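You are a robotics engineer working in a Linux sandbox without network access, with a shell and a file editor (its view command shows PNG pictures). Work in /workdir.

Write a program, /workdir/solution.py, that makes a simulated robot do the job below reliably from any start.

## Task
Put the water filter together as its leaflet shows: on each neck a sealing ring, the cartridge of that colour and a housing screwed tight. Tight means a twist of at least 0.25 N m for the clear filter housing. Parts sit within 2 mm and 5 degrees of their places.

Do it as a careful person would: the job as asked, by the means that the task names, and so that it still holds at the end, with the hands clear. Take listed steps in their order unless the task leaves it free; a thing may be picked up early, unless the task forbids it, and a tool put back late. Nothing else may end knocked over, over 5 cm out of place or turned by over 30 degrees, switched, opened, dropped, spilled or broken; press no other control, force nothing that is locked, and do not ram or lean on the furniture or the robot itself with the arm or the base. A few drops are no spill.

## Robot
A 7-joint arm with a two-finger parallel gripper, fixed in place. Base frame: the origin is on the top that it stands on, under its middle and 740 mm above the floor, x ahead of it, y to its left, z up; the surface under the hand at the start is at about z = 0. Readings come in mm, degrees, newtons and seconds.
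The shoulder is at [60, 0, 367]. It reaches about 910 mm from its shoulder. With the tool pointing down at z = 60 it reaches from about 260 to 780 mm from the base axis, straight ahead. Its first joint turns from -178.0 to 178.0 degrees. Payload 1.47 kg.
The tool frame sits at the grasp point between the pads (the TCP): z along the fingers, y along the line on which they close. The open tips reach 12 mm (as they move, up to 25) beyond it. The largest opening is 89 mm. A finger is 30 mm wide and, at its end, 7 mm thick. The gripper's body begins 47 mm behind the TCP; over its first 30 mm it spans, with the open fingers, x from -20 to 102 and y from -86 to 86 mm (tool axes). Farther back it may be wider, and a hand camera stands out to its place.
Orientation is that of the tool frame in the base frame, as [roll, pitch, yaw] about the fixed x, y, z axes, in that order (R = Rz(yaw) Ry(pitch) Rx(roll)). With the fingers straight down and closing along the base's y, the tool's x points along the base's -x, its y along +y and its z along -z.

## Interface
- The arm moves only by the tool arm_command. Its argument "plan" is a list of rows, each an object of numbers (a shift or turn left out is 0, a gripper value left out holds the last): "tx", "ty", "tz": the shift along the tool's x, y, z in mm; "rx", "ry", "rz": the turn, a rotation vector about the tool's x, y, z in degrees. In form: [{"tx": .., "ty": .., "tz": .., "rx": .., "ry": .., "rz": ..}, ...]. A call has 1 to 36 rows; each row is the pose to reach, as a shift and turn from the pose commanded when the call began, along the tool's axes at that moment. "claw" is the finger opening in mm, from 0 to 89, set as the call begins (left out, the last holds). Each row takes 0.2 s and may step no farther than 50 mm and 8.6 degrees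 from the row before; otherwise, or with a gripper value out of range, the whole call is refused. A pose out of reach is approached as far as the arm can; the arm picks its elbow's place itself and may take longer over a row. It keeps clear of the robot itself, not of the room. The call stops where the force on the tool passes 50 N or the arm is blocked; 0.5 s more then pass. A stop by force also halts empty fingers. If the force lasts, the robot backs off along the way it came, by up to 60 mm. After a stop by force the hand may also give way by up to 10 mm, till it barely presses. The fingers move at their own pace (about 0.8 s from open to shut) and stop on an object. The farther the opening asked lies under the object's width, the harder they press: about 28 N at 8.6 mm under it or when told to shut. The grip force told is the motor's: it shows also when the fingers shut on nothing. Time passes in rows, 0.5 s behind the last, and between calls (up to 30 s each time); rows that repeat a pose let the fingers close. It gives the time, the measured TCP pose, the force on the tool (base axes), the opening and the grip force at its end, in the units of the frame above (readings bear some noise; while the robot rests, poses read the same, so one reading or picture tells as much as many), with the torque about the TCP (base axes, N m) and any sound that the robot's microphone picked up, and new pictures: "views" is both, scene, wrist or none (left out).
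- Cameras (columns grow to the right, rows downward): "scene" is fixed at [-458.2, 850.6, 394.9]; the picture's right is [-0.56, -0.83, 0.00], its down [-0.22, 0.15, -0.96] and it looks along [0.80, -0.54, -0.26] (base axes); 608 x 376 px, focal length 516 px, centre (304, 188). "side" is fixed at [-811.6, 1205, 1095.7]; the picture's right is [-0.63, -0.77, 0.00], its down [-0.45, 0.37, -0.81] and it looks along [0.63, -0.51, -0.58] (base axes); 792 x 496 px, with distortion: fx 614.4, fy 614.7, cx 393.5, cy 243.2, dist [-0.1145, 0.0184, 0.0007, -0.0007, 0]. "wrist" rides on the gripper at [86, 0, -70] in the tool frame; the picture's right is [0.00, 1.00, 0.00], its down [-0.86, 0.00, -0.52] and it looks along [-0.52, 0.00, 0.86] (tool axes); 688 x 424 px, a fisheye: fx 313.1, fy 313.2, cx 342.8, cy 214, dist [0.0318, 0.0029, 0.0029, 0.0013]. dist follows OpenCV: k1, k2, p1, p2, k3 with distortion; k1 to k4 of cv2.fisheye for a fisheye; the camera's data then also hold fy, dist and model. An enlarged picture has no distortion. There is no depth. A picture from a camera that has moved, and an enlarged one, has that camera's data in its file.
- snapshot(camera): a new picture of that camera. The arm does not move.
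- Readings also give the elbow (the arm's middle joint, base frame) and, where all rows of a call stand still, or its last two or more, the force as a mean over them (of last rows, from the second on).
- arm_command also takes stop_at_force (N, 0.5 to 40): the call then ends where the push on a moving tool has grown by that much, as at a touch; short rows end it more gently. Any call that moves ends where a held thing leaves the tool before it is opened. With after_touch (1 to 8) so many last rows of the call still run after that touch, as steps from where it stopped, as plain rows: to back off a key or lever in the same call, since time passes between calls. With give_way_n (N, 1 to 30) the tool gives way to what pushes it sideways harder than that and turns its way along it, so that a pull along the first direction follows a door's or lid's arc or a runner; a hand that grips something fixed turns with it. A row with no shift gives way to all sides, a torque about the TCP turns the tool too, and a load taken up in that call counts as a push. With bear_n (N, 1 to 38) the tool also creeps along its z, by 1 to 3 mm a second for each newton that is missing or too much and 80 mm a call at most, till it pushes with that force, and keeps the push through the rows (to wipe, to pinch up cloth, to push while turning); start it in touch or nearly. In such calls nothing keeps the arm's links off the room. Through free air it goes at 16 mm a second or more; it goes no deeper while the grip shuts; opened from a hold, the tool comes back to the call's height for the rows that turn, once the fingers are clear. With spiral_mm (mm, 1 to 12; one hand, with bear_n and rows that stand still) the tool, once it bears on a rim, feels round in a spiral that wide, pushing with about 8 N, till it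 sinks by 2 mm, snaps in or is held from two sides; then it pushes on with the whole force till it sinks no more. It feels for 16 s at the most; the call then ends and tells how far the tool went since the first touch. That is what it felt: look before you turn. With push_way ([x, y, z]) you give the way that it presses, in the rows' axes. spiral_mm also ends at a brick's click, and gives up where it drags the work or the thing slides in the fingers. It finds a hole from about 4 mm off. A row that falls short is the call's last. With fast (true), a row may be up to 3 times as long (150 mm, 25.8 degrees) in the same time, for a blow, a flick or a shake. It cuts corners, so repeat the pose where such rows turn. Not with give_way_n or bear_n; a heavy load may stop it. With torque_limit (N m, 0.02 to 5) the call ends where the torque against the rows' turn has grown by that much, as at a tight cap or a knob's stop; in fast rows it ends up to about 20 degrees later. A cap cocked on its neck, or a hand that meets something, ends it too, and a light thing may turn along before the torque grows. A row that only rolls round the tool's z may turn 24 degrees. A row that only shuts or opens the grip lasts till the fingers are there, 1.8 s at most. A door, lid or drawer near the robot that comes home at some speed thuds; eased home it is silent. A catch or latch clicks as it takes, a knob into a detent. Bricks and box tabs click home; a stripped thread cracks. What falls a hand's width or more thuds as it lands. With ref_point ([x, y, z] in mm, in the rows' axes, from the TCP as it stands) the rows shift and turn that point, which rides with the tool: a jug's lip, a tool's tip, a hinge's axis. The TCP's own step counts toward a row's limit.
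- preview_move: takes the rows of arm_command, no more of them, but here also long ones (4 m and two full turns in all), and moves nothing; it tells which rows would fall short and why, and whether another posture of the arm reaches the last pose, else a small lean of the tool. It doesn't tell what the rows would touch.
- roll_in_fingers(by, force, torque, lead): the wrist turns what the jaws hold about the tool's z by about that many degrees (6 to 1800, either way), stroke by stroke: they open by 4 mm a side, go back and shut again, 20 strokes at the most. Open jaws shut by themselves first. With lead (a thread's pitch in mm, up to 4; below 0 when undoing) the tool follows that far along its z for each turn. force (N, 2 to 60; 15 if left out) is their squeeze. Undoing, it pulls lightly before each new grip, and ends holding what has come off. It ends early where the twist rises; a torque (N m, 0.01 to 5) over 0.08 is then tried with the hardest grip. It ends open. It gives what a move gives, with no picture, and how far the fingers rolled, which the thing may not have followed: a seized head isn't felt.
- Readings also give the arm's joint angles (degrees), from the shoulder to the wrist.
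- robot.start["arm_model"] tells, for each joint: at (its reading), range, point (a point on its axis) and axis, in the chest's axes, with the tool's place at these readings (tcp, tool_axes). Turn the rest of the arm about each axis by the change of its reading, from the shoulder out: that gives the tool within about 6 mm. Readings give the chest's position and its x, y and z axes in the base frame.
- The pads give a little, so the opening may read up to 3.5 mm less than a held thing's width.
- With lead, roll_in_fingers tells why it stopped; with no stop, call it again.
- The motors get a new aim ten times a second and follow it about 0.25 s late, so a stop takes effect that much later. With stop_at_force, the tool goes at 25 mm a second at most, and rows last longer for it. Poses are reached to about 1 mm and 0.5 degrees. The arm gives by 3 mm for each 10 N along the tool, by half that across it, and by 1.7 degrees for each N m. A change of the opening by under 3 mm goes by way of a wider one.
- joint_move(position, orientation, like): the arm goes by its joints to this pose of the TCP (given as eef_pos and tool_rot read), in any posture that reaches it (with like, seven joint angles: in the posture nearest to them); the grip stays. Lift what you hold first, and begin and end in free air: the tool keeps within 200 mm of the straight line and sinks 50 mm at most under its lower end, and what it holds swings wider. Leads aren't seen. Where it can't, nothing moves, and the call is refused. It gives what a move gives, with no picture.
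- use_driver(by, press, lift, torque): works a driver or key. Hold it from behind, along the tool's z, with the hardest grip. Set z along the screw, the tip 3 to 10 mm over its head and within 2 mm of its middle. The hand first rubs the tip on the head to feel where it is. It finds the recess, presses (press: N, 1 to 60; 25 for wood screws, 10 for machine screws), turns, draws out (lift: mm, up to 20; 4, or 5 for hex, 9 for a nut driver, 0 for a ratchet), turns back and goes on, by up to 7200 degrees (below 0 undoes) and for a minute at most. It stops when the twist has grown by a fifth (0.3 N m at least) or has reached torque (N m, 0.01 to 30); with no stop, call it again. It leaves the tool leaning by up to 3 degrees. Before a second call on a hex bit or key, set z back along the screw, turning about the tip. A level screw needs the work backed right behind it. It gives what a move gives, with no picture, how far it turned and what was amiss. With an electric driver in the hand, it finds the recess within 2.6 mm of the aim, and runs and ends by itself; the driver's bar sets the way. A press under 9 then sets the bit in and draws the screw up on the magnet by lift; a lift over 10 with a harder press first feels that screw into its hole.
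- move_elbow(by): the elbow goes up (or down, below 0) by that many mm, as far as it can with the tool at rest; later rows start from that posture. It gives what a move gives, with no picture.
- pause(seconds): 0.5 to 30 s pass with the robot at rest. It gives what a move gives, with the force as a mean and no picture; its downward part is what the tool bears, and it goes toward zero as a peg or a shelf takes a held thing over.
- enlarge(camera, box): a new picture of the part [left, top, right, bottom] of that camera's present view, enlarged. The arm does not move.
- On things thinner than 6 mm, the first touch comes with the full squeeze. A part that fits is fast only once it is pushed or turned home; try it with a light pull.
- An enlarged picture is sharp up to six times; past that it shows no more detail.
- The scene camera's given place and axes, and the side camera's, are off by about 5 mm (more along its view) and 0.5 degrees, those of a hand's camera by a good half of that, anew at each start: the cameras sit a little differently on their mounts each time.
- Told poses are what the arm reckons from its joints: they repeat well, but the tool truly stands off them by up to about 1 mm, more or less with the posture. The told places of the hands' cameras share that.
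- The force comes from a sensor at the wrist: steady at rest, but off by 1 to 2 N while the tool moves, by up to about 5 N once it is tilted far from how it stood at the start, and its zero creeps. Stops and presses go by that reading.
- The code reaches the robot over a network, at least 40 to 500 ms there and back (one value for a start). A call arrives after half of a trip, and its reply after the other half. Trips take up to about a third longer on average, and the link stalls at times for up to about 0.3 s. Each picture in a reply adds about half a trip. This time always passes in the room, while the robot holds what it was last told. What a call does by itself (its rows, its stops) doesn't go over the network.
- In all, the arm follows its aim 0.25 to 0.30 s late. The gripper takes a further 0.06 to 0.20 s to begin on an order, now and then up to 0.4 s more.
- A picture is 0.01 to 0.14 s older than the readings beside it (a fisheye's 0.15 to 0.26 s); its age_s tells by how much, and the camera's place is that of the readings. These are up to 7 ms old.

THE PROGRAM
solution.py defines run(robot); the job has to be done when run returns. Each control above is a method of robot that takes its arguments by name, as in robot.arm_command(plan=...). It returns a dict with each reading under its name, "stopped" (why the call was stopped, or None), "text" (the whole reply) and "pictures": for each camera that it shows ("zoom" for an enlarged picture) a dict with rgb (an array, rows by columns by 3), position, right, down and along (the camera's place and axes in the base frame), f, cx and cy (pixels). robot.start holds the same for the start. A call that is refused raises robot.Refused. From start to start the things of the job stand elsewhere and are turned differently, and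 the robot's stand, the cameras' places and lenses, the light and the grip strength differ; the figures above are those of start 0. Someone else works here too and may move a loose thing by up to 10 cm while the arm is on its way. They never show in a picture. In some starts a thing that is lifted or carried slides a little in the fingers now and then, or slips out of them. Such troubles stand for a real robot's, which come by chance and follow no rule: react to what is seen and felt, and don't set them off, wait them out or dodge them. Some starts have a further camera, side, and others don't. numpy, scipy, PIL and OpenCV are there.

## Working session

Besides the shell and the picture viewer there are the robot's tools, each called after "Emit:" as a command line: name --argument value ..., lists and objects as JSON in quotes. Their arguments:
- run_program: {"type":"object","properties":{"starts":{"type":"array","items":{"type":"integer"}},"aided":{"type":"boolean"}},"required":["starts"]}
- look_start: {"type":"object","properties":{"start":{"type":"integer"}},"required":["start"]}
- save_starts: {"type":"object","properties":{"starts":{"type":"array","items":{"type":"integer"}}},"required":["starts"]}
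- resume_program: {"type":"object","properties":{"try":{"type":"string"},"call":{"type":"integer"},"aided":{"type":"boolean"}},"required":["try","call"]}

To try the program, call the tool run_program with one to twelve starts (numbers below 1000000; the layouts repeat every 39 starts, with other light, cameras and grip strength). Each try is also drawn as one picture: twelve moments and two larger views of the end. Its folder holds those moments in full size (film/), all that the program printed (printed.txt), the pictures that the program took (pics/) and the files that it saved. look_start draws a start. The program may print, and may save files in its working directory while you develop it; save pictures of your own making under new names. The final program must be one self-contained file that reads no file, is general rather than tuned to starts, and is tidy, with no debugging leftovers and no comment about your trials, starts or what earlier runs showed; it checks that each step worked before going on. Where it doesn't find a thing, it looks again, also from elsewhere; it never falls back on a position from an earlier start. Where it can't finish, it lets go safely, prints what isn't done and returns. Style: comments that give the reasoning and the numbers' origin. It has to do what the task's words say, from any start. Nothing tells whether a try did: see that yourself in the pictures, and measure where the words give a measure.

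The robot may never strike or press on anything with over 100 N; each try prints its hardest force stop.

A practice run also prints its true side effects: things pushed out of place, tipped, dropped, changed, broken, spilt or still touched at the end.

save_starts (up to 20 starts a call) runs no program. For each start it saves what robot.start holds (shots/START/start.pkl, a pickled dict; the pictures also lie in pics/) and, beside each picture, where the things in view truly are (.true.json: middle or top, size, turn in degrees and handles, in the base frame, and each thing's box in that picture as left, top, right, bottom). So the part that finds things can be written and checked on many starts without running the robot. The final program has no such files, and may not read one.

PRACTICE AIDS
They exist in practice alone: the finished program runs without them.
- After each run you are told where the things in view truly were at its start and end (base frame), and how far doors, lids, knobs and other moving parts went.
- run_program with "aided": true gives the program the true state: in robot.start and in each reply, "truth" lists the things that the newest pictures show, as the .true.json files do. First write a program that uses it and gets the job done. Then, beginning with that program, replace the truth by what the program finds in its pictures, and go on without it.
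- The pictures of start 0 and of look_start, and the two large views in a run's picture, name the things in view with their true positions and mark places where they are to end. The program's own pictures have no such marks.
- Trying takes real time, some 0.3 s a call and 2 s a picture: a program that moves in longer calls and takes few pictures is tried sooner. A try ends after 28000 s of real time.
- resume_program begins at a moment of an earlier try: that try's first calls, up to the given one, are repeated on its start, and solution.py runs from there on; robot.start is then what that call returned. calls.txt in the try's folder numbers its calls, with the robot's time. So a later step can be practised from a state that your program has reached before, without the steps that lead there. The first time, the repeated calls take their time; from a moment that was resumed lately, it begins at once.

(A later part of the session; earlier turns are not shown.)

```bash
cd /workdir && cat src/9_job.py
```

```text
# ---------------------------------------------------------------- the job

# Places of the board's frame to look at: the board and the table round it, then the table's outskirts.
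NEAR_SPOTS = ((-380, -130), (-380, 130), (-130, 100), (-130, -100), (120, -30), (150, 130), (370, 100), (370, -100))
FAR_SPOTS = ((480, 220), (480, -220), (250, -270), (0, -270), (-250, -270), (-500, -220), (-500, 220), (-20, 0))
# The task asks for 0.25 N m; a third more covers the wrist sensor's error.
TIGHT = 0.33
STROKE = 60
ATTEMPTS = 8


def rolled(pose, angle):
    """The path of a roll about the tool's z."""
    return [pose @ Pose(rot=turn(UP * part)) for part in np.linspace(0, angle, abs(angle) // 10 + 1)[1:]]


class Job(Hand):
    """Finds the kit and fits its parts in the leaflet's order, checking each."""

    def __init__(self, robot):
        super().__init__(robot)
        self.labels = None
        self.surveyed = False

    def missing(self, kind):
        return (1 if kind in COLOURS else 3) - sum(stack.count(kind) for stack in self.room.stacks)

    def find_table(self):
        """Finds the board, by which the table and the walls are known, turning the camera about if need be."""
        views = [View(picture) for picture in self.robot.start["pictures"].values()]
        self.room.board = find_board(views)
        self.go(raised(self.aim, LEAFLET_HEIGHT + 55))
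        for twist in (-120, -40, 40, 120):
            if self.room.board is None:
                self.follow(sweep(self.aim, Pose(self.aim.p, tool_down(bearing(self.aim.p - AXIS) + twist)), 30.0))
                views.append(self.snapshot())
                self.room.board = find_board(views)
        if self.room.board is None:
            raise Trouble("the parts board is not to be seen")

    def look_round(self, spots):
        targets = [self.room.board((x, y, 0)) for x, y in spots]
        if flat_distance(targets[-1], self.pose.p) < flat_distance(targets[0], self.pose.p):
            targets.reverse()
        views = []
        for target in targets:
            if self.face(target, 410, bearing(target - AXIS), (20, 5, -10, -25)):
                # Open fingers hide the least.
                self.open_to(89.0)
                views.append(self.snapshot())
        if not views:
            raise Trouble("the arm finds no way to look round")
        return views

    def find_fixtures(self, views):
        room = self.room
        room.board = find_board(views, room.board) or room.board
        self.gain = white_balance(views, room.board)
        for view in views:
            view.gain = self.gain
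        room.leaflet = find_leaflet(views, room.board) or room.leaflet
        room.napkin = find_napkin(views, room.board) or room.napkin
        base = find_base(views, room.board)
        if room.leaflet is None or (base or room.base) is None:
            raise Trouble("the filter base or the leaflet is not to be seen")
        # Close-ups tell the base's place far better, as long as it has stayed there.
        if base is not None and (room.base is None or flat_distance(base.p, room.base.p) > 10 or abs(wrap(base.yaw - room.base.yaw)) > 6):
            room.base = base.shifted(UP * (0.0 if room.base is None else room.base.p[2]))

    def neck_area(self, indices):
        return np.vstack([self.room.base(grid(NECK_X[index] + np.array([-25, 25]), (-48, 25), (DECK, RIM))) for index in indices])

    def base_views(self):
        middle = self.room.neck(1, 50)
        sides = bearing(middle - AXIS) + np.array([-110, 0, 110])
        if lean_and_twist(self.pose)[1] > 0:
            sides = sides[::-1]
        distance = 215 + 30 * max(map(len, self.room.stacks))
        return [self.close_up(self.neck_area(range(3))) for side in sides if self.face(middle, distance, side)]

    def calibrate(self):
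        """Measures the base and, by turning the hand over it, the camera's true mount; reads the labels."""
        views = self.base_views()
        mount, base, quality = fit_mount(views, self.room.base) if len(views) > 1 else (None, None, 0.0)
        if quality < GOOD_FIT:
            self.room.base = None
            raise Trouble("the filter base could not be measured")
        self.mount, self.room.base = mount, base
        for view in views:
            view.correct(mount)
        self.labels = read_labels(views, base)

    def find_loose_parts(self, views):
        """Lists the parts that are not fitted yet; True if all were seen clearly."""
        room = self.room
        room.unknown_height, room.loose = -np.inf, []
        for view in views:
            view.correct(self.mount)
        masks = [open_mask(view, room) for view in views]
        fitted, complete = room.parts(), True
        for kind in filter(self.missing, SIZE):
            found = [(part, match) for part, match in find_parts(views, masks, room, kind, 1 if kind in COLOURS else 3)
                     if all(other.kind != kind or np.linalg.norm(other.pose.p - part.pose.p) > 20 for other in fitted)]
            found = found[:self.missing(kind)]
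            room.loose += [part for part, _ in found]
            complete &= sum(match > 0.55 for _, match in found) == self.missing(kind)
        return complete

    def survey(self, thorough):
        """Looks over the whole table and finds everything anew."""
        room = self.room
        if room.board is None:
            self.find_table()
        room.unknown_height, room.loose = max(room.unknown_height, OVER_PARTS), []
        views = self.look_round(NEAR_SPOTS + (FAR_SPOTS if thorough else ()))
        known = room.base
        self.find_fixtures(views)
        room.unknown_height = OVER_PARTS
        if self.labels is None:
            self.calibrate()
        elif room.base is not known or thorough:
            base, quality = fit_base(self.base_views(), room.base, room.parts())
            room.base = base if quality > GOOD_FIT - 0.1 else room.base
        if not self.find_loose_parts(views) and not thorough:
            room.unknown_height = OVER_PARTS
            self.find_loose_parts(views + self.look_round(FAR_SPOTS))
        self.surveyed = True

    def over_neck(self, index, bottom, rot):
        return self.carrying(self.room.neck(index, bottom + self.held.length / 2), UP, rot)

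    def carry_to(self, index, bottom):
        """Brings the held part over a neck, if possible with the camera on the labels' side."""
        kind = self.held.kind
        hand = hand_balls(CLEAR_WIDTH[kind])
        lowest = RIM if kind == "ring" else SEAT[kind]
        turns = [tool_down(self.room.base.yaw - 90 + side) for side in sorted(range(-165, 181, 15), key=abs)]
        goals = (self.over_neck(index, bottom, rot) for rot in turns
                 if self.room.clearance(placed(hand, self.over_neck(index, lowest, rot)), over_support=15.0) > 8)
        if self.travel(goals, lambda goal: straight(goal, goal.shifted(UP * (lowest - bottom - 4)), 10.0), 8) is None:
            raise Trouble("there is no way to the neck")

    def align(self, index, bottom):
        """Lines the held part up with the neck. Both are measured in one picture, so the camera's errors cancel."""
        room = self.room
        for _ in range(3):
            nearby = [other for other in range(3) if abs(other - index) < 2]
            view = self.close_up(np.vstack([self.neck_area(nearby), self.held.moved(self.pose).outline_points()]))
            self.measure_held(view)
            if abs(angle_in_hand(self.held)) > 15:
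                raise Trouble("the %s has turned in the fingers" % name_of(self.held.kind))
            base, quality = fit_base([view], room.base, room.parts() + [self.held.moved(self.pose)])
            if quality < GOOD_FIT - 0.1:
                raise Trouble("the filter base is not where it was")
            room.base = base
            goal = self.over_neck(index, bottom, self.aim.rot)
            near = np.linalg.norm(goal.p - self.pose.p) < 6
            self.go(goal, 15.0)
            if near:
                return
        raise Trouble("the %s does not stay put in the fingers" % name_of(self.held.kind))

    def held_bottom(self):
        return self.room.base.local(self.pose(self.held.end(-1)))[2]

    def lower(self, index, deepest, force):
        """Lowers the held part onto the neck. A ring has only 0.7 mm of play: it comes down anew if the joints stick off the middle."""
        rot = self.aim.rot
        self.feel(self.over_neck(index, deepest, rot), force)
        for _ in range(2):
            if self.held.kind == "ring" and flat_distance(self.pose(self.held.pose.p), self.room.neck(index)) > 0.5:
                self.go(self.over_neck(index, RIM + 8, rot))
                self.feel(self.over_neck(index, deepest, rot), force)

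    def place(self, index):
        """Puts the held part on a neck and lets go of it."""
        kind = self.held.kind
        # A housing has to pass over its cartridge.
        hover = DECK + SIZE["white"][1] + 14 if kind == "housing" else RIM + 20
        self.carry_to(index, hover)
        # A ring is let go at the rim, where the inner finger lands, and drops round the neck.
        # A cartridge sticks 9 mm short of home, and a housing rests on the thread 6 mm short.
        deepest, highest = {"ring": (RIM - 4, RIM + 4), "housing": (SEAT[kind], RIM - 3)}.get(kind, (SEAT[kind], RIM - 5))
        for again in (False, True):
            self.align(index, hover)
            self.lower(index, deepest, 3.0 if kind == "ring" else 5.0)
            if again and kind != "ring" and highest < self.held_bottom() < RIM + 2:
                self.push_down(9.0, spiral_mm=3.0)
            if self.held_bottom() < highest:
                if kind in COLOURS:
                    self.push_down(15.0)
                return self.release()
            self.rejoin()
            self.go(self.aim.shifted(UP * (hover - self.held_bottom())), 12.0)
        raise Trouble("the %s does not go onto its neck" % name_of(kind))

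    def come_over(self, part, index, height, sides, then=lambda pose: []):
        """Brings the empty hand over a part on its neck, the camera toward the first bearing of `sides` that leaves room.

        Gives the pose at `height` to go down to; the path `then(pose)` from there is clear too.
        """
        def work(above):
            return plunge(above) + then(above.shifted(-UP * STAND_OFF))

        balls = hand_balls(self.opening)
        goals = (Pose(self.room.neck(index, height + STAND_OFF), tool_down(side)) for side in sides)
        above = self.travel((goal for goal in goals if all(
            self.room.clearance(placed(balls, pose), but=part, over_support=10.0) > 4 for pose in work(goal))), work, 12)
        if above is None:
            raise Trouble("something is in the hand's way at the neck")
        return above.shifted(-UP * STAND_OFF)

    def press_home(self, part, index):
        """Presses a cartridge down by its top, or a ring that hangs askew by its high side, the neck between the fingers."""
        opening, force = (45.0, 6.0) if part.kind == "ring" else (0.0, 20.0)
        self.open_to(opening)
        across = bearing(part.pose.z) + 90
        sides = sorted(across + np.arange(0, 360, 15), key=lambda side: abs(heading(side - across)[1]))
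        self.feel(self.come_over(part, index, SEAT[part.kind] + part.length + tip_depth(opening) + 0.5, sides), 4.0)
        self.push_down(force)
        self.withdraw()

    def screw_tight(self, part, index):
        """Turns a housing till it is tight: some three turns, by the tube just under its dome."""
        # The hand is wound back between short strokes, so that it keeps to the room that was checked.
        def stroke(pose):
            return rolled(pose, STROKE)

        sides = self.aim.yaw + np.arange(0, 360, 15)
        grip = None
        for _ in range(14):
            if grip is None:
                self.open_to(CLEAR_WIDTH["housing"])
                grip = self.come_over(part, index, SEAT["housing"] + part.length - 9, sides, stroke)
                if self.feel(grip, 5.0):
                    raise Trouble("the fingers met something on the way to the housing")
            self.take_reply(self.robot.roll_in_fingers(by=STROKE, force=20, torque=TIGHT, lead=PITCH))
            if self.reply["stopped"]:
                break
            self.rejoin()
            back = rolled(self.aim, -STROKE)
            back += straight(back[-1], Pose(np.r_[grip.p[:2], self.aim.p[2]], grip.rot), 10.0)
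            # The elbow wanders a little with each stroke; if it has gone too far, the hand comes anew.
            if self.at_ease(self.kinematics.track(back + stroke(back[-1]), self.joints)):
                self.follow(back)
            else:
                self.withdraw()
                grip = None
        stopped = self.reply["stopped"] or "it keeps turning"
        self.withdraw()
        if "torque asked for" not in stopped:
            raise Trouble("the housing did not come tight: " + stopped)

    def sits_home(self, part, index):
        """Looks at a part on its neck. The task allows 2 mm and 5 degrees; a little is kept for the measuring."""
        home = self.room.seated(part.kind, index)
        view = self.close_up(home.outline_points())
        seen, quality = fit_part([view], home, self.room.parts(part) + self.room.necks(), (0.5, 0.5, 5, 3, 3, 3))
        return quality > GOOD_FIT - 0.1 and np.linalg.norm(seen.pose.p - home.pose.p) < 1.6 and seen.tilt < 4

    def is_on_neck(self, part, index):
        """Whether a part is far enough down on a neck to be pressed or screwed home."""
        lower_end = self.room.base.local(part.end(-1)) - (NECK_X[index], 0, 0)
        return np.hypot(*lower_end[:2]) < 3 and lower_end[2] < RIM - 2 and part.tilt < (30 if part.kind == "ring" else 6)

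    def fit(self, kind, index):
        room = self.room
        parts = [part for part in room.loose if part.kind == kind]
        if not parts:
            raise Trouble("the %s is not to be seen" % name_of(kind))
        part = min(parts, key=lambda part: flat_distance(part.pose.p, room.neck(index)))
        for _ in range(2):
            self.examine(part)
            if not self.is_on_neck(part, index):
                self.fetch(part)
                part = self.place(index)
            elif kind != "housing":
                self.press_home(part, index)
            if kind == "housing":
                self.screw_tight(part, index)
            if self.sits_home(part, index):
                room.loose.remove(part)
                room.stacks[index].append(kind)
                return
        raise Trouble("the %s does not sit home" % name_of(kind))

    def next_step(self):
        """The kind and the neck that are due: the leaflet has all rings first, then the cartridges, then the housings."""
        room = self.room
        level = min(map(len, room.stacks))
        steps = [(("ring", self.labels[index], "housing")[level], index) for index, stack in enumerate(room.stacks) if len(stack) == level]
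        # A part that has been left on a neck is seen to first.
        return min(steps, key=lambda step: not any(
            part.kind == step[0] and flat_distance(part.pose.p, room.neck(step[1])) < 30 for part in room.loose))

    def assemble(self):
        failures = 0
        while min(map(len, self.room.stacks)) < 3 and failures < ATTEMPTS:
            try:
                if not self.surveyed:
                    self.survey(thorough=failures > 1)
                self.fit(*self.next_step())
                failures = 0
            except (Trouble, self.robot.Refused) as trouble:
                print("Looking again, because", trouble)
                failures, self.surveyed = failures + 1, False
                self.let_go()

    def finish(self):
        """Takes the hand well clear and tells what is not done."""
        with suppress(Trouble, self.robot.Refused):
            self.go(raised(self.aim, 300.0))
        for index, stack in enumerate(self.room.stacks):
            for name in ("ring", "cartridge", "housing")[len(stack):]:
                print("Not done: the %s of neck %d from the inlet" % (name, index + 1))
        if min(map(len, self.room.stacks)) == 3:
            print("The filter is put together.")


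def run(robot):
    job = Job(robot)
    job.assemble()
    job.finish()
```

```bash
cd /workdir && cat src/4_sight.py src/6_measure.py
```

```text
# ---------------------------------------------------------------- pictures

class View:
    """One picture with its camera's model; `tool` is the hand's pose for wrist pictures."""

    def __init__(self, picture, tool=None, opening=None):
        self.rgb = picture["rgb"]
        u, _, v = np.linalg.svd(np.array([picture["right"], picture["down"], picture["along"]], float).T)
        self.told = self.pose = Pose(picture["position"], u @ v)
        self.focal = np.array([picture["f"], picture.get("fy", picture["f"])], float)
        self.centre = np.array([picture["cx"], picture["cy"]], float)
        self.model, self.lens = picture.get("model"), picture.get("dist")
        self.tool, self.opening = tool, opening
        self.size = np.array(self.rgb.shape[1::-1])
        self.gain = np.ones(3)

    def correct(self, mount):
        """Applies the error of the camera's mount, a small pose in the tool frame."""
        self.pose = self.tool @ mount @ self.tool.inverse() @ self.told

    def bend(self, square):
        k = self.lens
        if self.model == "fisheye":
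            return 1 + square * (k[0] + square * (k[1] + square * (k[2] + square * k[3])))
        return 1 + square * (k[0] + square * k[1]) if self.model else 1.0

    def pixels(self, points):
        """Where points show; those behind the camera or past the lens's range land far outside."""
        q = self.pose.local(points)
        across = np.hypot(q[..., :1], q[..., 1:2]) + 1e-9
        angle = np.minimum(np.arctan2(across, q[..., 2:]), 1.5)
        radius = angle if self.model == "fisheye" else np.tan(angle)
        return q[..., :2] / across * radius * self.bend(np.minimum(radius, 1.3) ** 2) * self.focal + self.centre

    def rays(self, pixels):
        q = (np.asarray(pixels, float) - self.centre) / self.focal
        bent = np.linalg.norm(q, axis=-1, keepdims=True) + 1e-9
        radius = bent
        for _ in range(6):
            radius = bent / self.bend(radius ** 2)
        angle = radius if self.model == "fisheye" else np.arctan(radius)
        return np.concatenate([q / bent * np.sin(angle), np.cos(angle)], -1) @ self.pose.rot.T

    def on_level(self, pixels, z):
        rays = self.rays(pixels)
        return self.pose.p + rays * (z - self.pose.p[2]) / np.minimum(rays[..., 2:], -0.05)

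    def shows(self, pixels, border=0):
        return ((pixels >= border) & (pixels <= self.size - 1 - border)).all(-1)

    def sample(self, image, pixels):
        """The image's values at the pixels, and 0 outside it."""
        flat = np.asarray(pixels, np.float32).reshape(-1, 2)
        padded = np.zeros((-(-len(flat) // 1024) * 1024, 2), np.float32)
        padded[:len(flat)] = np.clip(flat, -9, 9999)
        values = cv2.remap(image, padded.reshape(-1, 1024, 2), None, cv2.INTER_LINEAR)
        return values.reshape((-1,) + image.shape[2:])[:len(flat)].reshape(pixels.shape[:-1] + image.shape[2:])

    def scale(self, points):
        """Pixels for each mm at the points."""
        return self.focal[0] / np.linalg.norm(points - self.pose.p, axis=-1)

    def paint(self, mask, points):
        """Clears the mask over a convex body, given by points all along its edges."""
        hull = cv2.convexHull(np.clip(self.pixels(points), -3000, 3000).astype(np.int32))
        cv2.fillConvexPoly(mask, hull, 0.0)

    @cached_property
    def free(self):
        """1 where the picture shows the room, 0 on the fingers and outside the fisheye's circle."""
        mask = np.ones(self.rgb.shape[:2], np.float32)
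        if self.model == "fisheye":
            mask *= cv2.circle(np.zeros_like(mask), tuple(self.centre.astype(int)), int(self.focal[0] * 1.08), 1.0, -1)
        if self.tool is not None:
            balls = finger_balls(self.opening)
            for side, radius in itertools.product((-1, 1), set(balls[:, 3])):
                picked = balls[(balls[:, 1] * side > 0) & (balls[:, 3] == radius), :3]
                corners = picked[:, None] + (radius + 0.5) * grid(*[(-1, 1)] * 3)
                self.paint(mask, self.tool(corners.reshape(-1, 3)))
        return mask

    @cached_property
    def tones(self):
        """Redness, blueness and brightness as logarithms; grey things have neither of the first two."""
        blurred = cv2.GaussianBlur(self.rgb.astype(np.float32), (0, 0), 0.7 if self.model else 1.3)
        r, g, b = np.log(np.moveaxis(blurred * self.gain.astype(np.float32), -1, 0) + 4)
        return np.dstack([r - g, b - g, g])

    @cached_property
    def likeness(self):
        """For each kind of thing, how much each pixel has its colour, from 0 to 1.

        The limits lie between the redness and blueness measured on the things: ring 0.7 and
        -0.15, orange 0.5 and -0.9, wood 0.25 and -0.45, board -0.26 and -0.17, deck -0.13
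        and 0.07, the housing's blue -0.45 and 0.4.
        """
        red, blue, light = np.moveaxis(self.tones, -1, 0)
        light = np.exp(light)
        # Grey things take on some of the board's green and the table's brown; dark ones are grainy.
        green, brown, grain = -0.84 * red - 0.54 * blue, 0.54 * red - 0.84 * blue, 2 / light
        grey = ramp(np.abs(green - 0.02) - grain, 0.18, 0.11) * ramp(np.abs(brown - 0.05) - grain, 0.15, 0.1)
        return {"ring": ramp(red, 0.33, 0.48) * ramp(blue, -0.45, -0.3),
                "housing": np.maximum(ramp(blue - red, 0.33, 0.52), 0.35 * ramp(blue, -0.1, -0.02) * ramp(light, 50, 70)),
                "orange": ramp(red, 0.3, 0.4) * ramp(blue, -0.55, -0.68),
                "white": grey * ramp(light, 65, 115),
                "black": grey * ramp(light, 120, 80),
                "deck": ramp(np.hypot(red + 0.13, blue - 0.07), 0.1, 0.06) * ramp(light, 70, 110)}


def ramp(value, zero, one):
    return np.clip((value - zero) / (one - zero), 0, 1)


# ---------------------------------------------------------------- measuring by edges

def hoop(radius, z, count=40, x=0.0):
    """A level circle: its points and their tangents."""
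    points = circle(count)
    return points * radius + (x, 0, z), np.cross(UP, points)


def joined(pieces):
    return tuple(np.vstack(column) for column in zip(*pieces))


def cylinder_outline(eye, radius, low, high, count=20):
    return tuple(column[0] for column in silhouette(eye[None], radius, low, high, count))


def hole_outline(eye, radius, low, high, count=36):
    """The edge of what can be seen through a round hole: near side on top, far side underneath."""
    points, tangents = hoop(radius, 0.0, count)
    near = points[:, :2] @ eye[:2] > radius ** 2
    points[:, 2] = np.where(near == (eye[2] > 0), high, low)
    return points, tangents


def part_outline(kind, eye):
    if kind == "ring":
        return joined([cylinder_outline(eye, *RING_EDGE), hole_outline(eye, *RING_HOLE)])
    if kind in COLOURS:
        return cylinder_outline(eye, *CARTRIDGE_EDGE)
    # Of the clear tube only the two sides show; its end arcs are the outline's first 40 points.
    sides = tuple(column[40:] for column in cylinder_outline(eye, *TUBE_WALL))
    pieces = [cylinder_outline(eye, *COLLAR), sides, cylinder_outline(eye, *BUTTON, 10)]
    for z, outward in zip(COLLAR_BORE[1:], (-1, 1)):
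        if (eye[2] - z) * outward > 0.25 * np.hypot(*eye[:2]):
            pieces.append(hoop(COLLAR_BORE[0], z, 30))
    return joined(pieces)


def base_outline(eye):
    """The labels' borders, and of each neck's rim the edges with something else behind them."""
    pieces = []
    for x in NECK_X:
        for along in (0, 1):
            half = LABEL_HALF[[along, 1 - along]]
            border = grid(np.linspace(-0.8, 0.8, int(half[0] * 0.6)) * half[0], (-half[1], half[1]), [0])[:, [along, 1 - along, 2]]
            pieces.append((border + (x, LABEL_Y, DECK), np.tile(np.eye(3)[along], (len(border), 1))))
        for radius, side in ((NECK_INNER, 1), (NECK_OUTER, -1)):
            points, tangents = hoop(radius, RIM, 36, x)
            keep = side * (points[:, :2] - (x, 0)) @ unit(eye[:2] - (x, 0)) > 3
            pieces.append((points[keep], tangents[keep]))
    return joined(pieces)


def hidden(eye, points, parts):
    """Which points lie behind one of the parts, seen from the eye."""
    rays = (points[:, None] + unit(eye - points)[:, None] * np.arange(2.0, 170, 5)[:, None]).reshape(-1, 3)
    behind = np.zeros(len(points), bool)
    for part in parts:
        inside = part_distance(rays, part) < 1.5
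        if part.kind == "ring":
            inside &= np.hypot(*part.pose.local(rays)[:, :2].T) > RING_HOLE[0] - 1
        behind |= inside.reshape(len(points), -1).any(1)
    return behind


def find_edges(view, points, tangents, reach):
    """The strongest edge within `reach` mm across each outline point: pixels, normals and strengths."""
    pixels, scale = view.pixels(points), view.scale(points)[:, None]
    along = unit(view.pixels(points + 0.3 * tangents) - pixels)
    normals = along[:, ::-1] * (1, -1)

    def profile(image, middles, offsets):
        line = middles[:, None] + normals[:, None] * offsets[..., None]
        return sum(view.sample(image, line + (along * scale * side)[:, None]) for side in (-0.5, 0, 0.5)) / 3

    # A change of hue counts more than one of brightness, which shadows give too.
    shares = np.linspace(-1, 1, 41)
    change = np.linalg.norm(np.gradient(profile(view.tones, pixels, shares * reach * scale), axis=1) * (1, 1, 0.35), axis=2)
    best = np.argmax(change * (1 - 0.5 * shares ** 2), axis=1)
    strength = change[np.arange(len(points)), best] / (reach * scale[:, 0] / 20)
    pixels = pixels + normals * (shares[best] * reach)[:, None] * scale
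    # Logarithms draw an edge toward its dark side, so it is placed halfway between the plain colours.
    offsets = np.linspace(-4, 4, 17)
    colours = profile(view.rgb.astype(np.float32), pixels, offsets[None])
    step = colours[:, -3:].mean(1) - colours[:, :3].mean(1)
    way = np.einsum("mkc,mc->mk", colours - colours[:, :3].mean(1, keepdims=True), step) / ((step ** 2).sum(1, keepdims=True) + 1e-6)
    shift = np.clip((0.5 - np.clip(way, 0, 1).mean(1)) * 8.5, -2.5, 2.5)
    return pixels + normals * shift[:, None], normals, strength


def fit_edges(views, outline, place, spread, blockers=(), reaches=(4.0, 2.0, 1.0)):
    """Fits the numbers that `place(numbers, view)` turns into a pose, so that the outline lies on edges.

    `spread` tells how far each number may be off 0. Each picture may also shift by some
    0.4 mm, as the arm's reckoning does. Gives the numbers and the share of the outline that fits.
    """
    count, spread = len(spread), np.r_[spread, np.full(3 * len(views), 0.4)]

    def pose_in(x, index):
        numbers = x * spread
        return place(numbers[:count], views[index]).shifted(numbers[count + 3 * index:][:3])

    def misses(x):
        return np.concatenate([((views[index].pixels(pose_in(x, index)(points)) - edges) * normals).sum(1)
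                               for index, (points, edges, normals) in enumerate(marks)])

    x = np.zeros(len(spread))
    for reach in reaches:
        marks, weights = [], []
        for index, view in enumerate(views):
            pose = pose_in(x, index)
            points, tangents = outline(pose.local(view.pose.p))
            pixels = view.pixels(pose(points))
            seen = view.shows(pixels, 8) & (view.sample(view.free, pixels) > 0.9) & ~hidden(view.pose.p, pose(points), blockers)
            points, tangents = points[seen], tangents[seen]
            edges, normals, strength = find_edges(view, pose(points), tangents @ pose.rot.T, reach)
            marks.append((points, edges, normals / view.scale(pose(points))[:, None]))
            weights.append(ramp(strength, 0.006, 0.02))
        weights = np.concatenate(weights or [[]])
        if len(weights) < 15:
            return x[:count] * spread[:count], 0.0
        # Misses beyond a quarter of the reach belong to other edges and count ever less.
        soft = reach / 4
        x = least_squares(lambda x: np.r_[weights * soft / 0.5 * np.arctan(misses(x) / soft), x], x, max_nfev=12).x
    return x[:count] * spread[:count], float((weights * (np.abs(misses(x)) < 0.6)).mean())


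def nudge(numbers):
    """Three shifts and a rotation vector as a pose."""
    return Pose(numbers[:3], turn(numbers[3:6]))


def fit_part(views, part, blockers, spread, axes=np.eye(3), reaches=(6.0, 4.0, 2.0, 1.0)):
    """The part with its pose from close-ups, and how well it fits; `spread` limits shifts and turns along `axes`."""
    def place(numbers, _=None):
        axis = turn(axes @ numbers[3:]) @ part.pose.z
        return Pose(part.pose.p + axes @ numbers[:3], swing(part.pose.z, axis) @ part.pose.rot)

    numbers, quality = fit_edges(views, lambda eye: part_outline(part.kind, eye), place, spread, blockers, reaches)
    return Part(part.kind, place(numbers)), quality


def resting(part, room):
    """The part standing or lying on the floor under it, whichever is nearer to its pose."""
    middle, axis = part.pose.p, part.pose.z
    floor = room.floor(middle)[0]
    if abs(axis[2]) > 0.7:
        return Part(part.kind, Pose.along(np.r_[middle[:2], floor + part.length / 2], UP * np.sign(axis[2])))
    return Part(part.kind, Pose.along(np.r_[middle[:2], floor + part.radius], axis * (1, 1, 0)))


def measure_part(views, part, blockers, room):
    """Fits a roughly known part from several starts, since edges side by side can be mistaken for each other."""
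    free, level = (6, 6, 6, 8, 8, 8), (6, 6, 0.7, 1, 1, 8)

    def starts():
        yield resting(part, room), level
        yield part, free
        seed = part.pose((0, 0, -43.0 if part.kind == "housing" else 0.0))
        by_colour = Part(part.kind, search_part(Evidence(views, part.kind, blur=4.0), room, part.kind, seed)[0])
        yield resting(by_colour, room), level
        yield by_colour, free
        for shift in circle(4) * 4:
            yield Part(part.kind, best[0].pose.shifted(shift)), free

    best = part, 0.0
    for start, spread in starts():
        found, _ = fit_part(views, start, blockers, spread)
        best = max(best, fit_part(views, found, blockers, free, reaches=(2.0, 1.0, 1.0)), key=lambda fit: fit[1])
        if best[1] > 0.85:
            break
    return best


def fit_base(views, base, blockers=()):
    def place(numbers, _=None):
        return base @ nudge(np.r_[numbers[:3], 0, 0, numbers[3]])

    numbers, quality = fit_edges(views, base_outline, place, (4, 4, 0.05, 2), blockers, (6.0, 4.0, 2.0, 1.0))
    return place(numbers), quality


def fit_mount(views, base, blockers=()):
    """The error of the camera's mount, from pictures of the base taken with the hand turned different ways."""
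    def mount(numbers):
        return Pose(CAMERA) @ nudge(numbers) @ Pose(-CAMERA)

    def moved(numbers):
        return base @ nudge(np.r_[numbers[6:9], 0, 0, numbers[9]])

    def place(numbers, view):
        return view.tool @ mount(numbers).inverse() @ view.tool.inverse() @ moved(numbers)

    numbers, quality = fit_edges(views, base_outline, place, [3.0] * 3 + [0.4] * 3 + [5, 5, 0.5, 2], blockers, (7.0, 5.0, 3.0, 2.0, 1.0))
    return mount(numbers), moved(numbers), quality


def bore_shade(view, part):
    """Which end of a cartridge faces the camera, and how much darker its middle is than smooth shading explains.

    Bores measure 0.13 and more, closed ends under 0.06. None if the end is seen too flat.
    """
    eye = part.pose.local(view.pose.p)
    sign = np.sign(eye[2])
    if abs(eye[2]) - part.length / 2 < 0.3 * np.hypot(*eye[:2]):
        return None
    # The bore's chamfer, from 5 to 8 mm off the axis, is left out.
    radii = np.repeat((1.5, 3.0, 4.5, 8.5, 10.0, 11.5), 24)
    points = np.tile(circle(24), (6, 1)) * radii[:, None]
    light = view.sample(view.tones, view.pixels(part.pose(points + UP * sign * part.length / 2)))[:, 2]
    x, y = points[:, 0], points[:, 1]
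    terms = np.c_[radii < 6, np.ones(len(x)), x, y, x * x, x * y, y * y]
    return sign, -np.linalg.lstsq(terms, light, rcond=None)[0][0]


def read_labels(views, base):
    """The colours of the labels in front of the three necks."""
    face = grid(np.linspace(-15, 15, 9), LABEL_Y + np.linspace(-4, 4, 3), [DECK])
    likeness = [{colour: Evidence(views, colour).share(base(face + (x, 0, 0)), 0).mean() for colour in COLOURS} for x in NECK_X]
    return max(itertools.permutations(COLOURS), key=lambda order: sum(row[colour] for row, colour in zip(likeness, order)))


def upside_down(views, part):
    """Whether a part's axis is to be turned round: a cartridge's bore is at its lower end, a ring has none."""
    if part.kind not in COLOURS:
        return part.kind == "ring" and part.tilt > 90
    shades = filter(None, (bore_shade(view, part) for view in views))
    return sum(sign * np.clip(shade - 0.08, -0.05, 0.1) for sign, shade in shades) > 0
```

```bash
cd /workdir && cat src/5_find.py; cat t_plan.py
```

```text
# ---------------------------------------------------------------- finding things by their colours

def greenness(rgb):
    r, g, b = np.moveaxis(cv2.GaussianBlur(rgb.astype(np.float32), (0, 0), 1.0) + 2, -1, 0)
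    # In the dark the grain alone gives any hue.
    return (ramp(np.minimum(g / r, g / b), 1.06, 1.14) * ramp(g, 40, 60)).astype(np.float32)


def find_board(views, guess=None):
    """Lays the green of all pictures on the board's plane and fits the board's rectangle to it."""
    cell = 5.0
    steps = np.arange(-1000, 1000, cell)
    points = np.c_[grid(steps, steps), np.full(len(steps) ** 2, BOARD_TOP)]
    green, bare = np.zeros(len(points), np.float32), np.zeros(len(points), np.float32)
    for view in views:
        pixels = view.pixels(points)
        r, _, b = np.moveaxis(view.rgb.astype(np.float32) + 2, -1, 0)
        green += view.sample(greenness(view.rgb), pixels)
        # Bare wood tells where the board is not; anything else may be hiding it.
        bare += view.sample(ramp(r / b, 1.7, 2.0), pixels)
    evidence = ((green - bare) / np.maximum(green + bare, 1)).reshape(len(steps), -1)
    inside = np.c_[grid(*(np.linspace(-h + 3, h - 3, int(h / 4)) for h in BOARD_HALF)), np.zeros(92 * 37)]

    def misfit(x):
        cells = (Pose.flat(*x)(inside)[:, :2] - steps[0]) / cell
        return -map_coordinates(evidence, cells.T, order=1).mean()

    if guess is None:
        count, labels, stats, _ = cv2.connectedComponentsWithStats(
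            cv2.morphologyEx((evidence > 0.4).astype(np.uint8), cv2.MORPH_CLOSE, np.ones((9, 9), np.uint8)))
        if count < 2:
            return None
        middle = np.argwhere(labels == 1 + stats[1:, cv2.CC_STAT_AREA].argmax()).mean(0) * cell + steps[0]
        starts = sorted((np.r_[middle, yaw] for yaw in range(0, 180, 10)), key=misfit)[:3]
    else:
        starts = [np.r_[guess.p[:2], guess.yaw]]
    best = min((minimize(misfit, x, method="Nelder-Mead",
                         options={"initial_simplex": x + np.vstack([np.zeros(3), np.diag([50, 50, 8])]),
                                  "xatol": 0.3, "fatol": 1e-4}) for x in starts), key=lambda result: result.fun)
    if best.fun > -0.2:
        return None
    board = Pose.flat(*best.x)
    return board if board.local(AXIS)[1] < 0 else Pose.flat(*best.x + (0, 0, 180))


def white_balance(views, board):
    """Gains that bring the board to its green in white light, which leaves grey things grey."""
    points = board(grid(np.linspace(-350, 350, 30), np.linspace(-130, 130, 12), [BOARD_TOP]))
    greens = [view.sample(view.rgb, view.pixels(points))[view.sample(greenness(view.rgb), view.pixels(points)) > 0.8]
              for view in views]
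    return np.array([100.0, 130.0, 109.0]) / np.median(np.vstack(greens), 0)


def silhouette(eyes, radius, low, high, count):
    """The outline of a cylinder on the z axis as seen from each eye: points and their tangents."""
    facing = np.arctan2(eyes[:, 1:2], eyes[:, :1])
    grazing = np.arccos(np.minimum(radius / np.hypot(eyes[:, :1], eyes[:, 1:2]), 1))
    shares = (np.arange(count) + 0.5) / count * 2 - 1
    angles, heights = [], []
    for z, outward in ((low, -1), (high, 1)):
        # An end that faces the eye adds its far edge, the other end its near edge.
        angles.append(facing + np.where((eyes[:, 2:] - z) * outward > 0, np.pi + shares * (np.pi - grazing), shares * grazing))
        heights.append(np.full(count, z))
    along = max(1, int(count * (high - low) / (3 * radius)))
    for side in (-1, 1):
        angles.append(facing + side * grazing + np.zeros(along))
        heights.append(low + (high - low) * (np.arange(along) + 0.5) / along)
    cos, sin = np.cos(np.hstack(angles)), np.sin(np.hstack(angles))
    tangents = np.dstack([-sin, cos, 0 * cos])
    tangents[:, 2 * count:] = UP
    return np.dstack([radius * cos, radius * sin, np.hstack(heights) + 0 * cos]), tangents


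def part_pattern(kind, eyes):
    """Groups of points of a part's frame, each with a weight: above 0 in its colour, below 0 beside it."""
    radius, length = SIZE[kind]
    if kind == "ring":
        return [(circle(20) * 24, 1.0), (circle(14) * 32, -0.6), (circle(8) * 15, -0.4)]
    if kind == "housing":
        mouth = -length / 2
        collar = np.vstack([circle(12) * 23.5 + UP * (mouth + z) for z in (4, 13)])
        return [(collar, 0.75), (circle(3) * 3 + UP * (length / 2 - 2), 0.2),
                (silhouette(eyes, radius - 8, mouth + 30, length / 2 - 10, 4)[0], 0.5),
                (silhouette(eyes, radius + 5, mouth - 5, length / 2 + 3, 6)[0], -0.6),
                (silhouette(eyes, radius + 5, mouth - 5, COLLAR[2] + 4, 8)[0], -0.6)]
    return [(silhouette(eyes, radius - 4, 4 - length / 2, length / 2 - 4, 6)[0], 1.0),
            (silhouette(eyes, radius + 4, -4 - length / 2, length / 2 + 4, 6)[0], -0.8)]


def base_pattern(_):
    deck = grid(np.linspace(-120, 150, 19), (-26, 30), [DECK])
    beside = np.vstack([grid(np.linspace(-120, 150, 10), (BODY_LOW[1] - 30, BODY_HIGH[1] + 30), [DECK]),
                        grid((BODY_LOW[0] - 25, BODY_HIGH[0] + 25), (-35, -15, 5, 25), [DECK])])
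    labels = np.vstack([grid(x + np.linspace(-16, 16, 5), LABEL_Y + np.array([-3, 3]), [DECK]) for x in NECK_X])
    between = grid((-120, -50, -35, 35, 50, 120, 135, 150), (LABEL_Y, 0), [DECK])
    necks = np.vstack([circle(8) * NECK_OUTER + (x, 0, RIM - 3) for x in NECK_X])
    return [(deck, 0.5), (between, 0.5), (beside, -0.5), (labels, -0.3), (necks, -0.2)]


def leaflet_face(across, up):
    """Points of the leaflet's face, at mm across it and at shares of its height."""
    x, share = grid(across, up).T
    return np.c_[x, share * LEAFLET_RUN, share * LEAFLET_HEIGHT]


def leaflet_pattern(_):
    across, up = np.linspace(-1, 1, 15) * (LEAFLET_HALF - 5), np.linspace(0.3, 0.9, 8)
    inside = np.vstack([leaflet_face(across, [0.02]), leaflet_face(across[[0, -1]], up)])
    beside = np.vstack([leaflet_face(across, [0.0]) - (0, 8, 0), leaflet_face(across[[0, -1]] * 1.05, up)])
    return [(leaflet_face(across, up), 0.4), (inside, 0.6), (beside, -0.6)]


class Evidence:
    """How much of one colour several pictures show at given points."""

    def __init__(self, views, colour, masks=None, blur=0.0):
        self.views = views
        masks = masks or [view.free for view in views]
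        self.maps = [np.dstack([view.likeness[colour] * mask, mask]).astype(np.float32) for view, mask in zip(views, masks)]
        if blur:
            self.maps = [cv2.GaussianBlur(image, (0, 0), blur) for image in self.maps]

    def share(self, points, widen):
        """The share of the pictures that show the colour within `widen` pixels of each point."""
        kernel = cv2.getStructuringElement(cv2.MORPH_ELLIPSE, (2 * widen + 1,) * 2)
        total = sum(view.sample(cv2.dilate(image, kernel), view.pixels(points)) for view, image in zip(self.views, self.maps))
        return total[..., 0] / (total[..., 1] + 0.7)

    def match(self, pattern, places, turns):
        """How well the pattern fits at each of many poses: near 1 at best, near 0 on anything even."""
        totals = 0
        for view, image in zip(self.views, self.maps):
            groups = pattern(np.einsum("nij,ni->nj", turns, view.pose.p - places))
            totals = totals + np.array([view.sample(image, view.pixels(points @ turns.transpose(0, 2, 1) + places[:, None])).mean(1)
                                        for points, _ in groups])
        return np.array([weight for _, weight in groups]) @ (totals[..., 0] / (totals[..., 1] + 0.2))

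    def search(self, pattern, start, shift, angle, rounds=7, count=300):
        """The best pose near `start` and its match, by random trials that close in on the best so far."""
        random = np.random.default_rng(0)
        places, turns, matches = start.p[None], start.rot[None], np.array([-9.0])
        for step in range(rounds):
            size = 0.6 ** step
            parents = random.integers(len(places), size=count * (3 if step == 0 else 1))
            moved = places[parents] + random.normal(size=(len(parents), 3)) * shift * size
            turned = Rotation.from_rotvec(random.normal(size=(len(parents), 3)) * angle * size, degrees=True).as_matrix() @ turns[parents]
            places, turns = np.vstack([places, moved]), np.vstack([turns, turned])
            matches = np.r_[matches, self.match(pattern, moved, turned)]
            best = np.argsort(-matches)[:max(3, 20 - 3 * step)]
            places, turns, matches = places[best], turns[best], matches[best]
        return Pose(places[0], turns[0]), matches[0]


def table_points(board, step, heights):
    return board(grid(*(np.arange(-h, h, step) for h in TABLE_HALF), heights))


def find_base(views, board):
    evidence = Evidence(views, "deck", blur=1.5)
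    points = table_points(board, 6.0, [DECK])
    points = points[(evidence.share(points, 1) > 0.55) & (board.local(points)[:, 0] > -450)]
    if len(points) < 100:
        return None
    middle = np.median(points, 0)
    along = bearing(np.linalg.svd(points - middle, full_matrices=False)[2][0])
    tries = [evidence.search(base_pattern, Pose.flat(*middle[:2], along + flip), (18, 18, 0), (0, 0, 6)) for flip in (0, 180)]
    base, match = max(tries, key=lambda found: found[1])
    return base if match > 0.45 else None


def find_leaflet(views, board):
    """The leaflet stands behind the board and faces it; the pose is at the middle of its lower edge."""
    start = board @ Pose((0, BOARD_HALF[1] + 40, 0))
    leaflet, match = Evidence(views, "white", blur=1.5).search(leaflet_pattern, start, (70, 70, 0), (0, 0, 5), rounds=9)
    return leaflet if match > 0.45 else None


def find_napkin(views, board):
    """The checked napkin is red and white close together; gives its middle and its radius."""
    points = table_points(board, 8.0, [12.0])
    share = np.minimum(*(Evidence(views, colour).share(points, 6) for colour in ("ring", "white")))
    points = points[(share > 0.55) & (np.abs(board.local(points)[:, :2]) > BOARD_HALF - 10).any(1)]
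    if len(points) < 60:
        return None
    middle = np.median(points, 0)
    reach = np.linalg.norm(points - middle, axis=1)
    return middle * (1, 1, 0), float(np.percentile(reach[reach < 160], 97))


def open_mask(view, room):
    """Leaves out what has the parts' colours: walls, the plate, the leaflet, the napkin, necks and labels."""
    mask = view.free.copy()
    if view.model:
        pixels = grid(np.arange(view.size[1]), np.arange(view.size[0]))[:, ::-1]
        mask *= (np.abs(room.board.local(view.on_level(pixels, 0))[:, :2]) < TABLE_HALF).all(1).reshape(mask.shape)
    view.paint(mask, grid(*(np.linspace(low - 8, high + 8, 6) for low, high in zip(PLATE_LOW, PLATE_HIGH))))
    if room.leaflet is not None:
        across = np.linspace(-1, 1, 12) * (LEAFLET_HALF + 4)
        view.paint(mask, room.leaflet(grid(across, (0, LEAFLET_DEPTH), [0])))
        for low in np.arange(0, 1, 0.25):
            view.paint(mask, room.leaflet(leaflet_face(across, [low, low + 0.26])))
    if room.napkin is not None:
        view.paint(mask, room.napkin[0] + circle(16) * room.napkin[1] * 0.7)
    for x in NECK_X:
        view.paint(mask, room.base(circle(12) * NECK_OUTER + (x, 0, RIM - 3)))
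        view.paint(mask, room.base(grid(x + LABEL_HALF[0] * np.array([-1, 1]), LABEL_Y + LABEL_HALF[1] * np.array([-1, 1]), [DECK])))
    return mask


def find_parts(views, masks, room, kind, wanted):
    """Up to `wanted` parts of a kind, in any pose, the clearest first."""
    evidence = Evidence(views, kind, masks, blur=1.0)
    points = table_points(room.board, 8.0, np.arange(6.0, 80, 12))
    points = points[(room.support_distance(points) > 0) & (room.fixture_distance(points) > 0)]
    shares = evidence.share(points, 4)
    points, shares = points[shares > 0.45], shares[shares > 0.45]
    found = []
    for _ in range(wanted + 6):
        if len(points) == 0 or sum(match > 0.6 for _, match in found) >= wanted:
            break
        # Among equally good points, the middle of the biggest cluster is the likeliest part.
        top = np.argsort(-shares)[:400]
        crowd = (np.linalg.norm(points[top, None] - points[top], axis=2) < 30).sum(1)
        seed = points[top[np.argmax(shares[top] * np.minimum(crowd, 40))]]
        pose, match = search_part(evidence, room, kind, seed)
        if abs(room.support_distance(Part(kind, pose).outline_points()).min()) > 14:
            match = 0.0
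        if match > 0.35 and all(np.linalg.norm(pose.p - other.pose.p) > 25 for other, _ in found):
            found.append((Part(kind, pose), match))
        keep = (np.linalg.norm(points - seed, axis=1) > 30) & (part_distance(points, Part(kind, pose)) > (25 if match > 0.35 else 0))
        points, shares = points[keep], shares[keep]
    return sorted(found, key=lambda item: -item[1])[:wanted]


def search_part(evidence, room, kind, seed):
    """The best pose of a part near a point of its colour: standing, lying or anything between."""
    radius, length = SIZE[kind]
    # The colour of a housing is at its collar, so its pose is searched about that.
    anchor = UP * (-43.0 if kind == "housing" else 0.0)

    def pattern(eyes):
        return [(points - anchor, weight) for points, weight in part_pattern(kind, eyes + anchor)]

    floor = room.floor(seed)[0]
    standing = Pose(np.r_[seed[:2], floor + length / 2] + anchor)
    lying = Pose.along(np.r_[seed[:2], floor + radius], heading(0))
    tries = [evidence.search(pattern, standing, (16, 16, 4), 0.0, rounds=4, count=80),
             evidence.search(pattern, lying, (14, 14, 2), (0, 0, 120), rounds=5, count=150)]
    if kind == "housing":
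        other_way = Pose(tries[1][0].p, turn(UP * 180) @ tries[1][0].rot)
        tries.append(evidence.search(pattern, other_way, (3, 3, 1), (0, 0, 8), rounds=3, count=60))
    pose, match = max(tries, key=lambda found: found[1])
    tries = [evidence.search(pattern, pose, 3.0, 4.0, rounds=4, count=80)]
    if match < 0.6:
        tries.append(evidence.search(pattern, Pose(seed), 14.0, 70.0, rounds=8, count=200))
    pose, match = max(tries, key=lambda found: found[1])
    return Pose.along(pose(-anchor), pose.z), match
"""offline planner test: python3 t_plan.py [-v] [-r seed] layouts..."""
import sys,pickle,glob,json,time,traceback
import core
from core import *
np.set_printoptions(suppress=True,precision=0,linewidth=200)
def things(s):
    th={}
    for f in glob.glob(f'shots/{s}/pics/*.true.json'):
        for t in json.load(open(f))['things']: th[(t['name'],tuple(t['centre']))]=t
    return list(th.values())
class Refused(Exception): pass
class Fake:
    Refused=Refused
    def __init__(s,start):
        s.start=start; s.K=Kinematics(start); s.j=np.array(start['joint angles']); s.cmd=Pose.read(start); s.w=88.8; s.grip=0; s.t=0; s.calls=0; s.lev=99; s.rolls=0; s.refs=0; s.heldhops=0; s.hops=0; s.jump=0; s.short=0
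    def reply(s,stopped=None):
        s.calls+=1; _,_,P=s.K.chain(s.j); pts=s.K.chain(s.j)[0]
        return {'eef_pos':P.p.tolist(),'tool_rot':Rotation.from_matrix(P.rot).as_euler('xyz',degrees=True).tolist(),'joint angles':s.j.tolist(),'gripper_width':s.w,'grasp_force':0,'stopped':stopped,'time':s.t,'elbow':pts[3],'force':[0,0,0]}
    def poses(s,plan): return [s.cmd@Pose((r['tx'],r['ty'],r['tz']),turn((r['rx'],r['ry'],r['rz']))) for r in plan]
    def run(s,poses):
        for P in poses:
            j=s.K.solve(P,s.j)
            if j is None: s.short+=1; s.cmd=s.K.chain(s.j)[2]; return
            s.jump=max(s.jump,np.abs(j-s.j)[:6].max()); s.j=j; s.cmd=P; s.lev=min(s.lev,s.K.leverage(j)); s.t+=.2
    def arm_command(s,plan,claw=None,**k):
        if claw is not None: s.w=max(claw,s.grip if claw==0 else 0); s.t+=1
        s.run(s.poses(plan)); s.t+=.5; return s.reply()
    def preview_move(s,plan): return {'text':'ok' if s.K.track(s.poses(plan),s.j) else 'fall short'}
    def joint_move(s,position,orientation,like):
        like=np.array(like); u=np.random.default_rng(np.abs(np.round(like[:6]/14)+50).astype(int)).random(); v=np.random.default_rng(np.abs(like*100).astype(int)).random()
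        bad=s.K.chain(like)[0][3][1]>60 and like[1]<-28; odd=like[5]<-10
        if v<((1 if u<.25 else .7 if u<.6 else .1) if bad else (1 if u<.06 else .5 if u<.2 else 0) if odd else (1 if u<.01 else .02)): s.refs+=1; raise Refused('no way')
        P,J=s.K.jacobian(like); n=np.linalg.svd(J)[2][-1]
        j=s.K.solve(P,like+n*.055*(n@(s.K.limits.mean(1)-like)))
        s.j=like if j is None else j; s.cmd=s.K.chain(s.j)[2]; s.t+=1.5; s.hops+=1; s.heldhops+=s.job.held is not None; return s.reply()
    def roll_in_fingers(s,by,**k):
        if s.j[6]>110: print('   J7!',s.j)
        s.rolls+=1; s.run([s.cmd@Pose(rot=turn(UP*a)) for a in range(12,by+1,12)]); s.t+=8; s.w=72
        return s.reply('torque asked for' if s.rolls%9==0 else None)
V='-v' in sys.argv; FLIP=-90 if '-f' in sys.argv else 90
class Sim(Job):
    def close_up(self,*a): self.pics+=1; return None
    def snapshot(self): self.pics+=1; return View(self.lens)
    def measure_held(self,view): pass
    def take(self,part,grips):
        self.robot.grip=GRIP_WIDTH[part.kind]; r=super().take(part,grips); self.robot.grip=0
        if V and r: print('   took',part.kind,part.pose.p,'angle %.0f'%angle_in_hand(self.held),self.joints)
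        return r
    def set_down(self):
        self.sets+=1; p=super().set_down(); p.pose=resting(p,self.room).pose
        if V: print('   set',p.kind,p.pose.p,p.pose.z*57,self.joints)
        return p
    def sits_home(self,part,index): return True
    def travel(self,goals,work=lambda g:[],choice=4):
        t=time.time(); h=self.robot.hops; r=super().travel(goals,work,choice)
        if V and (r is None or self.robot.hops>h or time.time()-t>3): print('     travel',sys._getframe(1).f_code.co_name,None if r is None else r.p,'hops',self.robot.hops-h,self.joints,'%.1fs'%(time.time()-t))
        if r is None and sys._getframe(1).f_code.co_name=='face': self.blind+=1
        self.detours+=self.robot.hops>h
        return r
core.measure_part=lambda views,part,b,room:(part,1.0)
core.fit_part=lambda views,part,*a,**k:(part,1.0)
core.fit_base=lambda views,base,*a:(base,1.0)
core.upside_down=lambda v,p:False
def layout(s,job,rng,shake):
    T=things(s); rings=[t for t in T if 'ring' in t['name']]; y=rings[0]['yaw']+180
    r=np.array([t['centre'] for t in rings]); B=Pose.flat(*(r.mean(0)[:2]+215*heading(y)[:2]),y)
    if len(rings)!=3 or B.local(AXIS)[1]>0:
        b=[t for t in T if 'board' in t['name']][0]; B=Pose.flat(*b['centre'][:2],b['yaw'])
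    room=job.room; room.board=B; base=B@Pose((-15,-60,0))
    L=[t for t in T if 'leaflet' in t['name']]
    leaf=(Pose.flat(*L[0]['centre'][:2],L[0]['yaw']) if L else B@Pose((50,275,0)))@Pose((0,-91,0))
    N=[t for t in T if 'napkin' in t['name']]; nap=(np.r_[N[0]['centre'][:2],0],110.) if N else None
    parts=[Part('ring',B@Pose((-215,v,22))) for v in (-95,0,95)]
    for t in T:
        k='housing' if 'housing' in t['name'] else t['name'].split()[0] if 'cartridge' in t['name'] else None
        if k: parts.append(Part(k,Pose.along(t['centre'],heading(t['yaw']+FLIP) if t['tilt']>45 else UP)))
    if not L:
        def gap(u):
            room.leaflet=B@Pose((u,184,0)); return min(30,min(room.fixture_distance(p.outline_points()).min() for p in parts))
        room.unknown_height=-np.inf; leaf=B@Pose((max((50,20,80,-11,110),key=gap),184,0)); room.leaflet=None; room.unknown_height=LEAFLET_HEIGHT
    return base,leaf,nap,parts
def one(s,seed):
    rng=np.random.default_rng(seed); st=pickle.load(open(f'shots/{s}/start.pkl','rb')); R=Fake(st); job=Sim(R); R.job=job; job.pics=job.sets=job.blind=job.detours=0
    base,leaf,nap,parts=layout(s,job,rng,0); room=job.room; t0=time.time(); note=''
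    try:
        job.go(raised(job.aim,320)); job.look_round(NEAR_SPOTS)
        room.base,room.leaflet,room.napkin=base,leaf,nap; room.unknown_height=OVER_PARTS
        nb=len(job.base_views()); job.labels=COLOURS; room.unknown_height=-np.inf; room.loose=parts
        if nb<3: note+=' baseviews%d'%nb
        if seed:
            for p in parts:
                if rng.random()<.4:
                    for _ in range(30):
                        q=Part(p.kind,p.pose.shifted(heading(rng.uniform(0,360))*rng.uniform(30,100)))
                        if seed%2==0 and q.kind!='ring': q.pose=Pose.along(q.pose.p,heading(rng.uniform(0,360)))
                        q=resting(q,room); pts=q.outline_points()
                        if room.clearance(np.c_[pts,np.zeros(len(pts))],but=p,over_support=10)>9 and np.ptp(room.floor(pts))==0 and room.floor(pts)[0]<DECK and (np.abs(room.board.local(q.pose.p)[:2])<TABLE_HALF-40).all(): p.pose=q.pose; break
        while min(map(len,room.stacks))<3:
            k,i=job.next_step()
            if not any(p.kind==k for p in room.loose): room.stacks[i].append(k); note+=' no-'+k; continue
            if V: print('fit',k,i)
            try: job.fit(k,i)
            except Trouble as e:
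                p=min((p for p in room.loose if p.kind==k),key=lambda p:flat_distance(p.pose.p,room.neck(i)),default=None)
                note+=' FAIL[%s %d: %s %s]'%(k,i,e,None if p is None else (p.pose.p,p.pose.z*57,round(flat_distance(p.pose.p,AXIS))))
                if job.held is None and p is not None: room.loose.remove(p)
                job.held=None; room.stacks[i].append(k); job.let_go()
    except Exception: note+=traceback.format_exc()[-500:]
    print(s,seed,'t%.0f calls %d pics %d sets %d blind %d detours %d hops %d/%d ref %d/%d lev %.0f jump %.0f short %d cpu %.0f'%(R.t,R.calls,job.pics,job.sets,job.blind,job.detours,R.hops,R.heldhops,R.refs,len(job.refused),R.lev,R.jump,R.short,time.time()-t0),note,flush=True)
if __name__=='__main__':
    a=[x for x in sys.argv[1:] if x not in ('-v','-f')]; seed=0
    if a and a[0]=='-r': seed=int(a[1]); a=a[2:]
    for s in map(int,a): one(s,seed)
```

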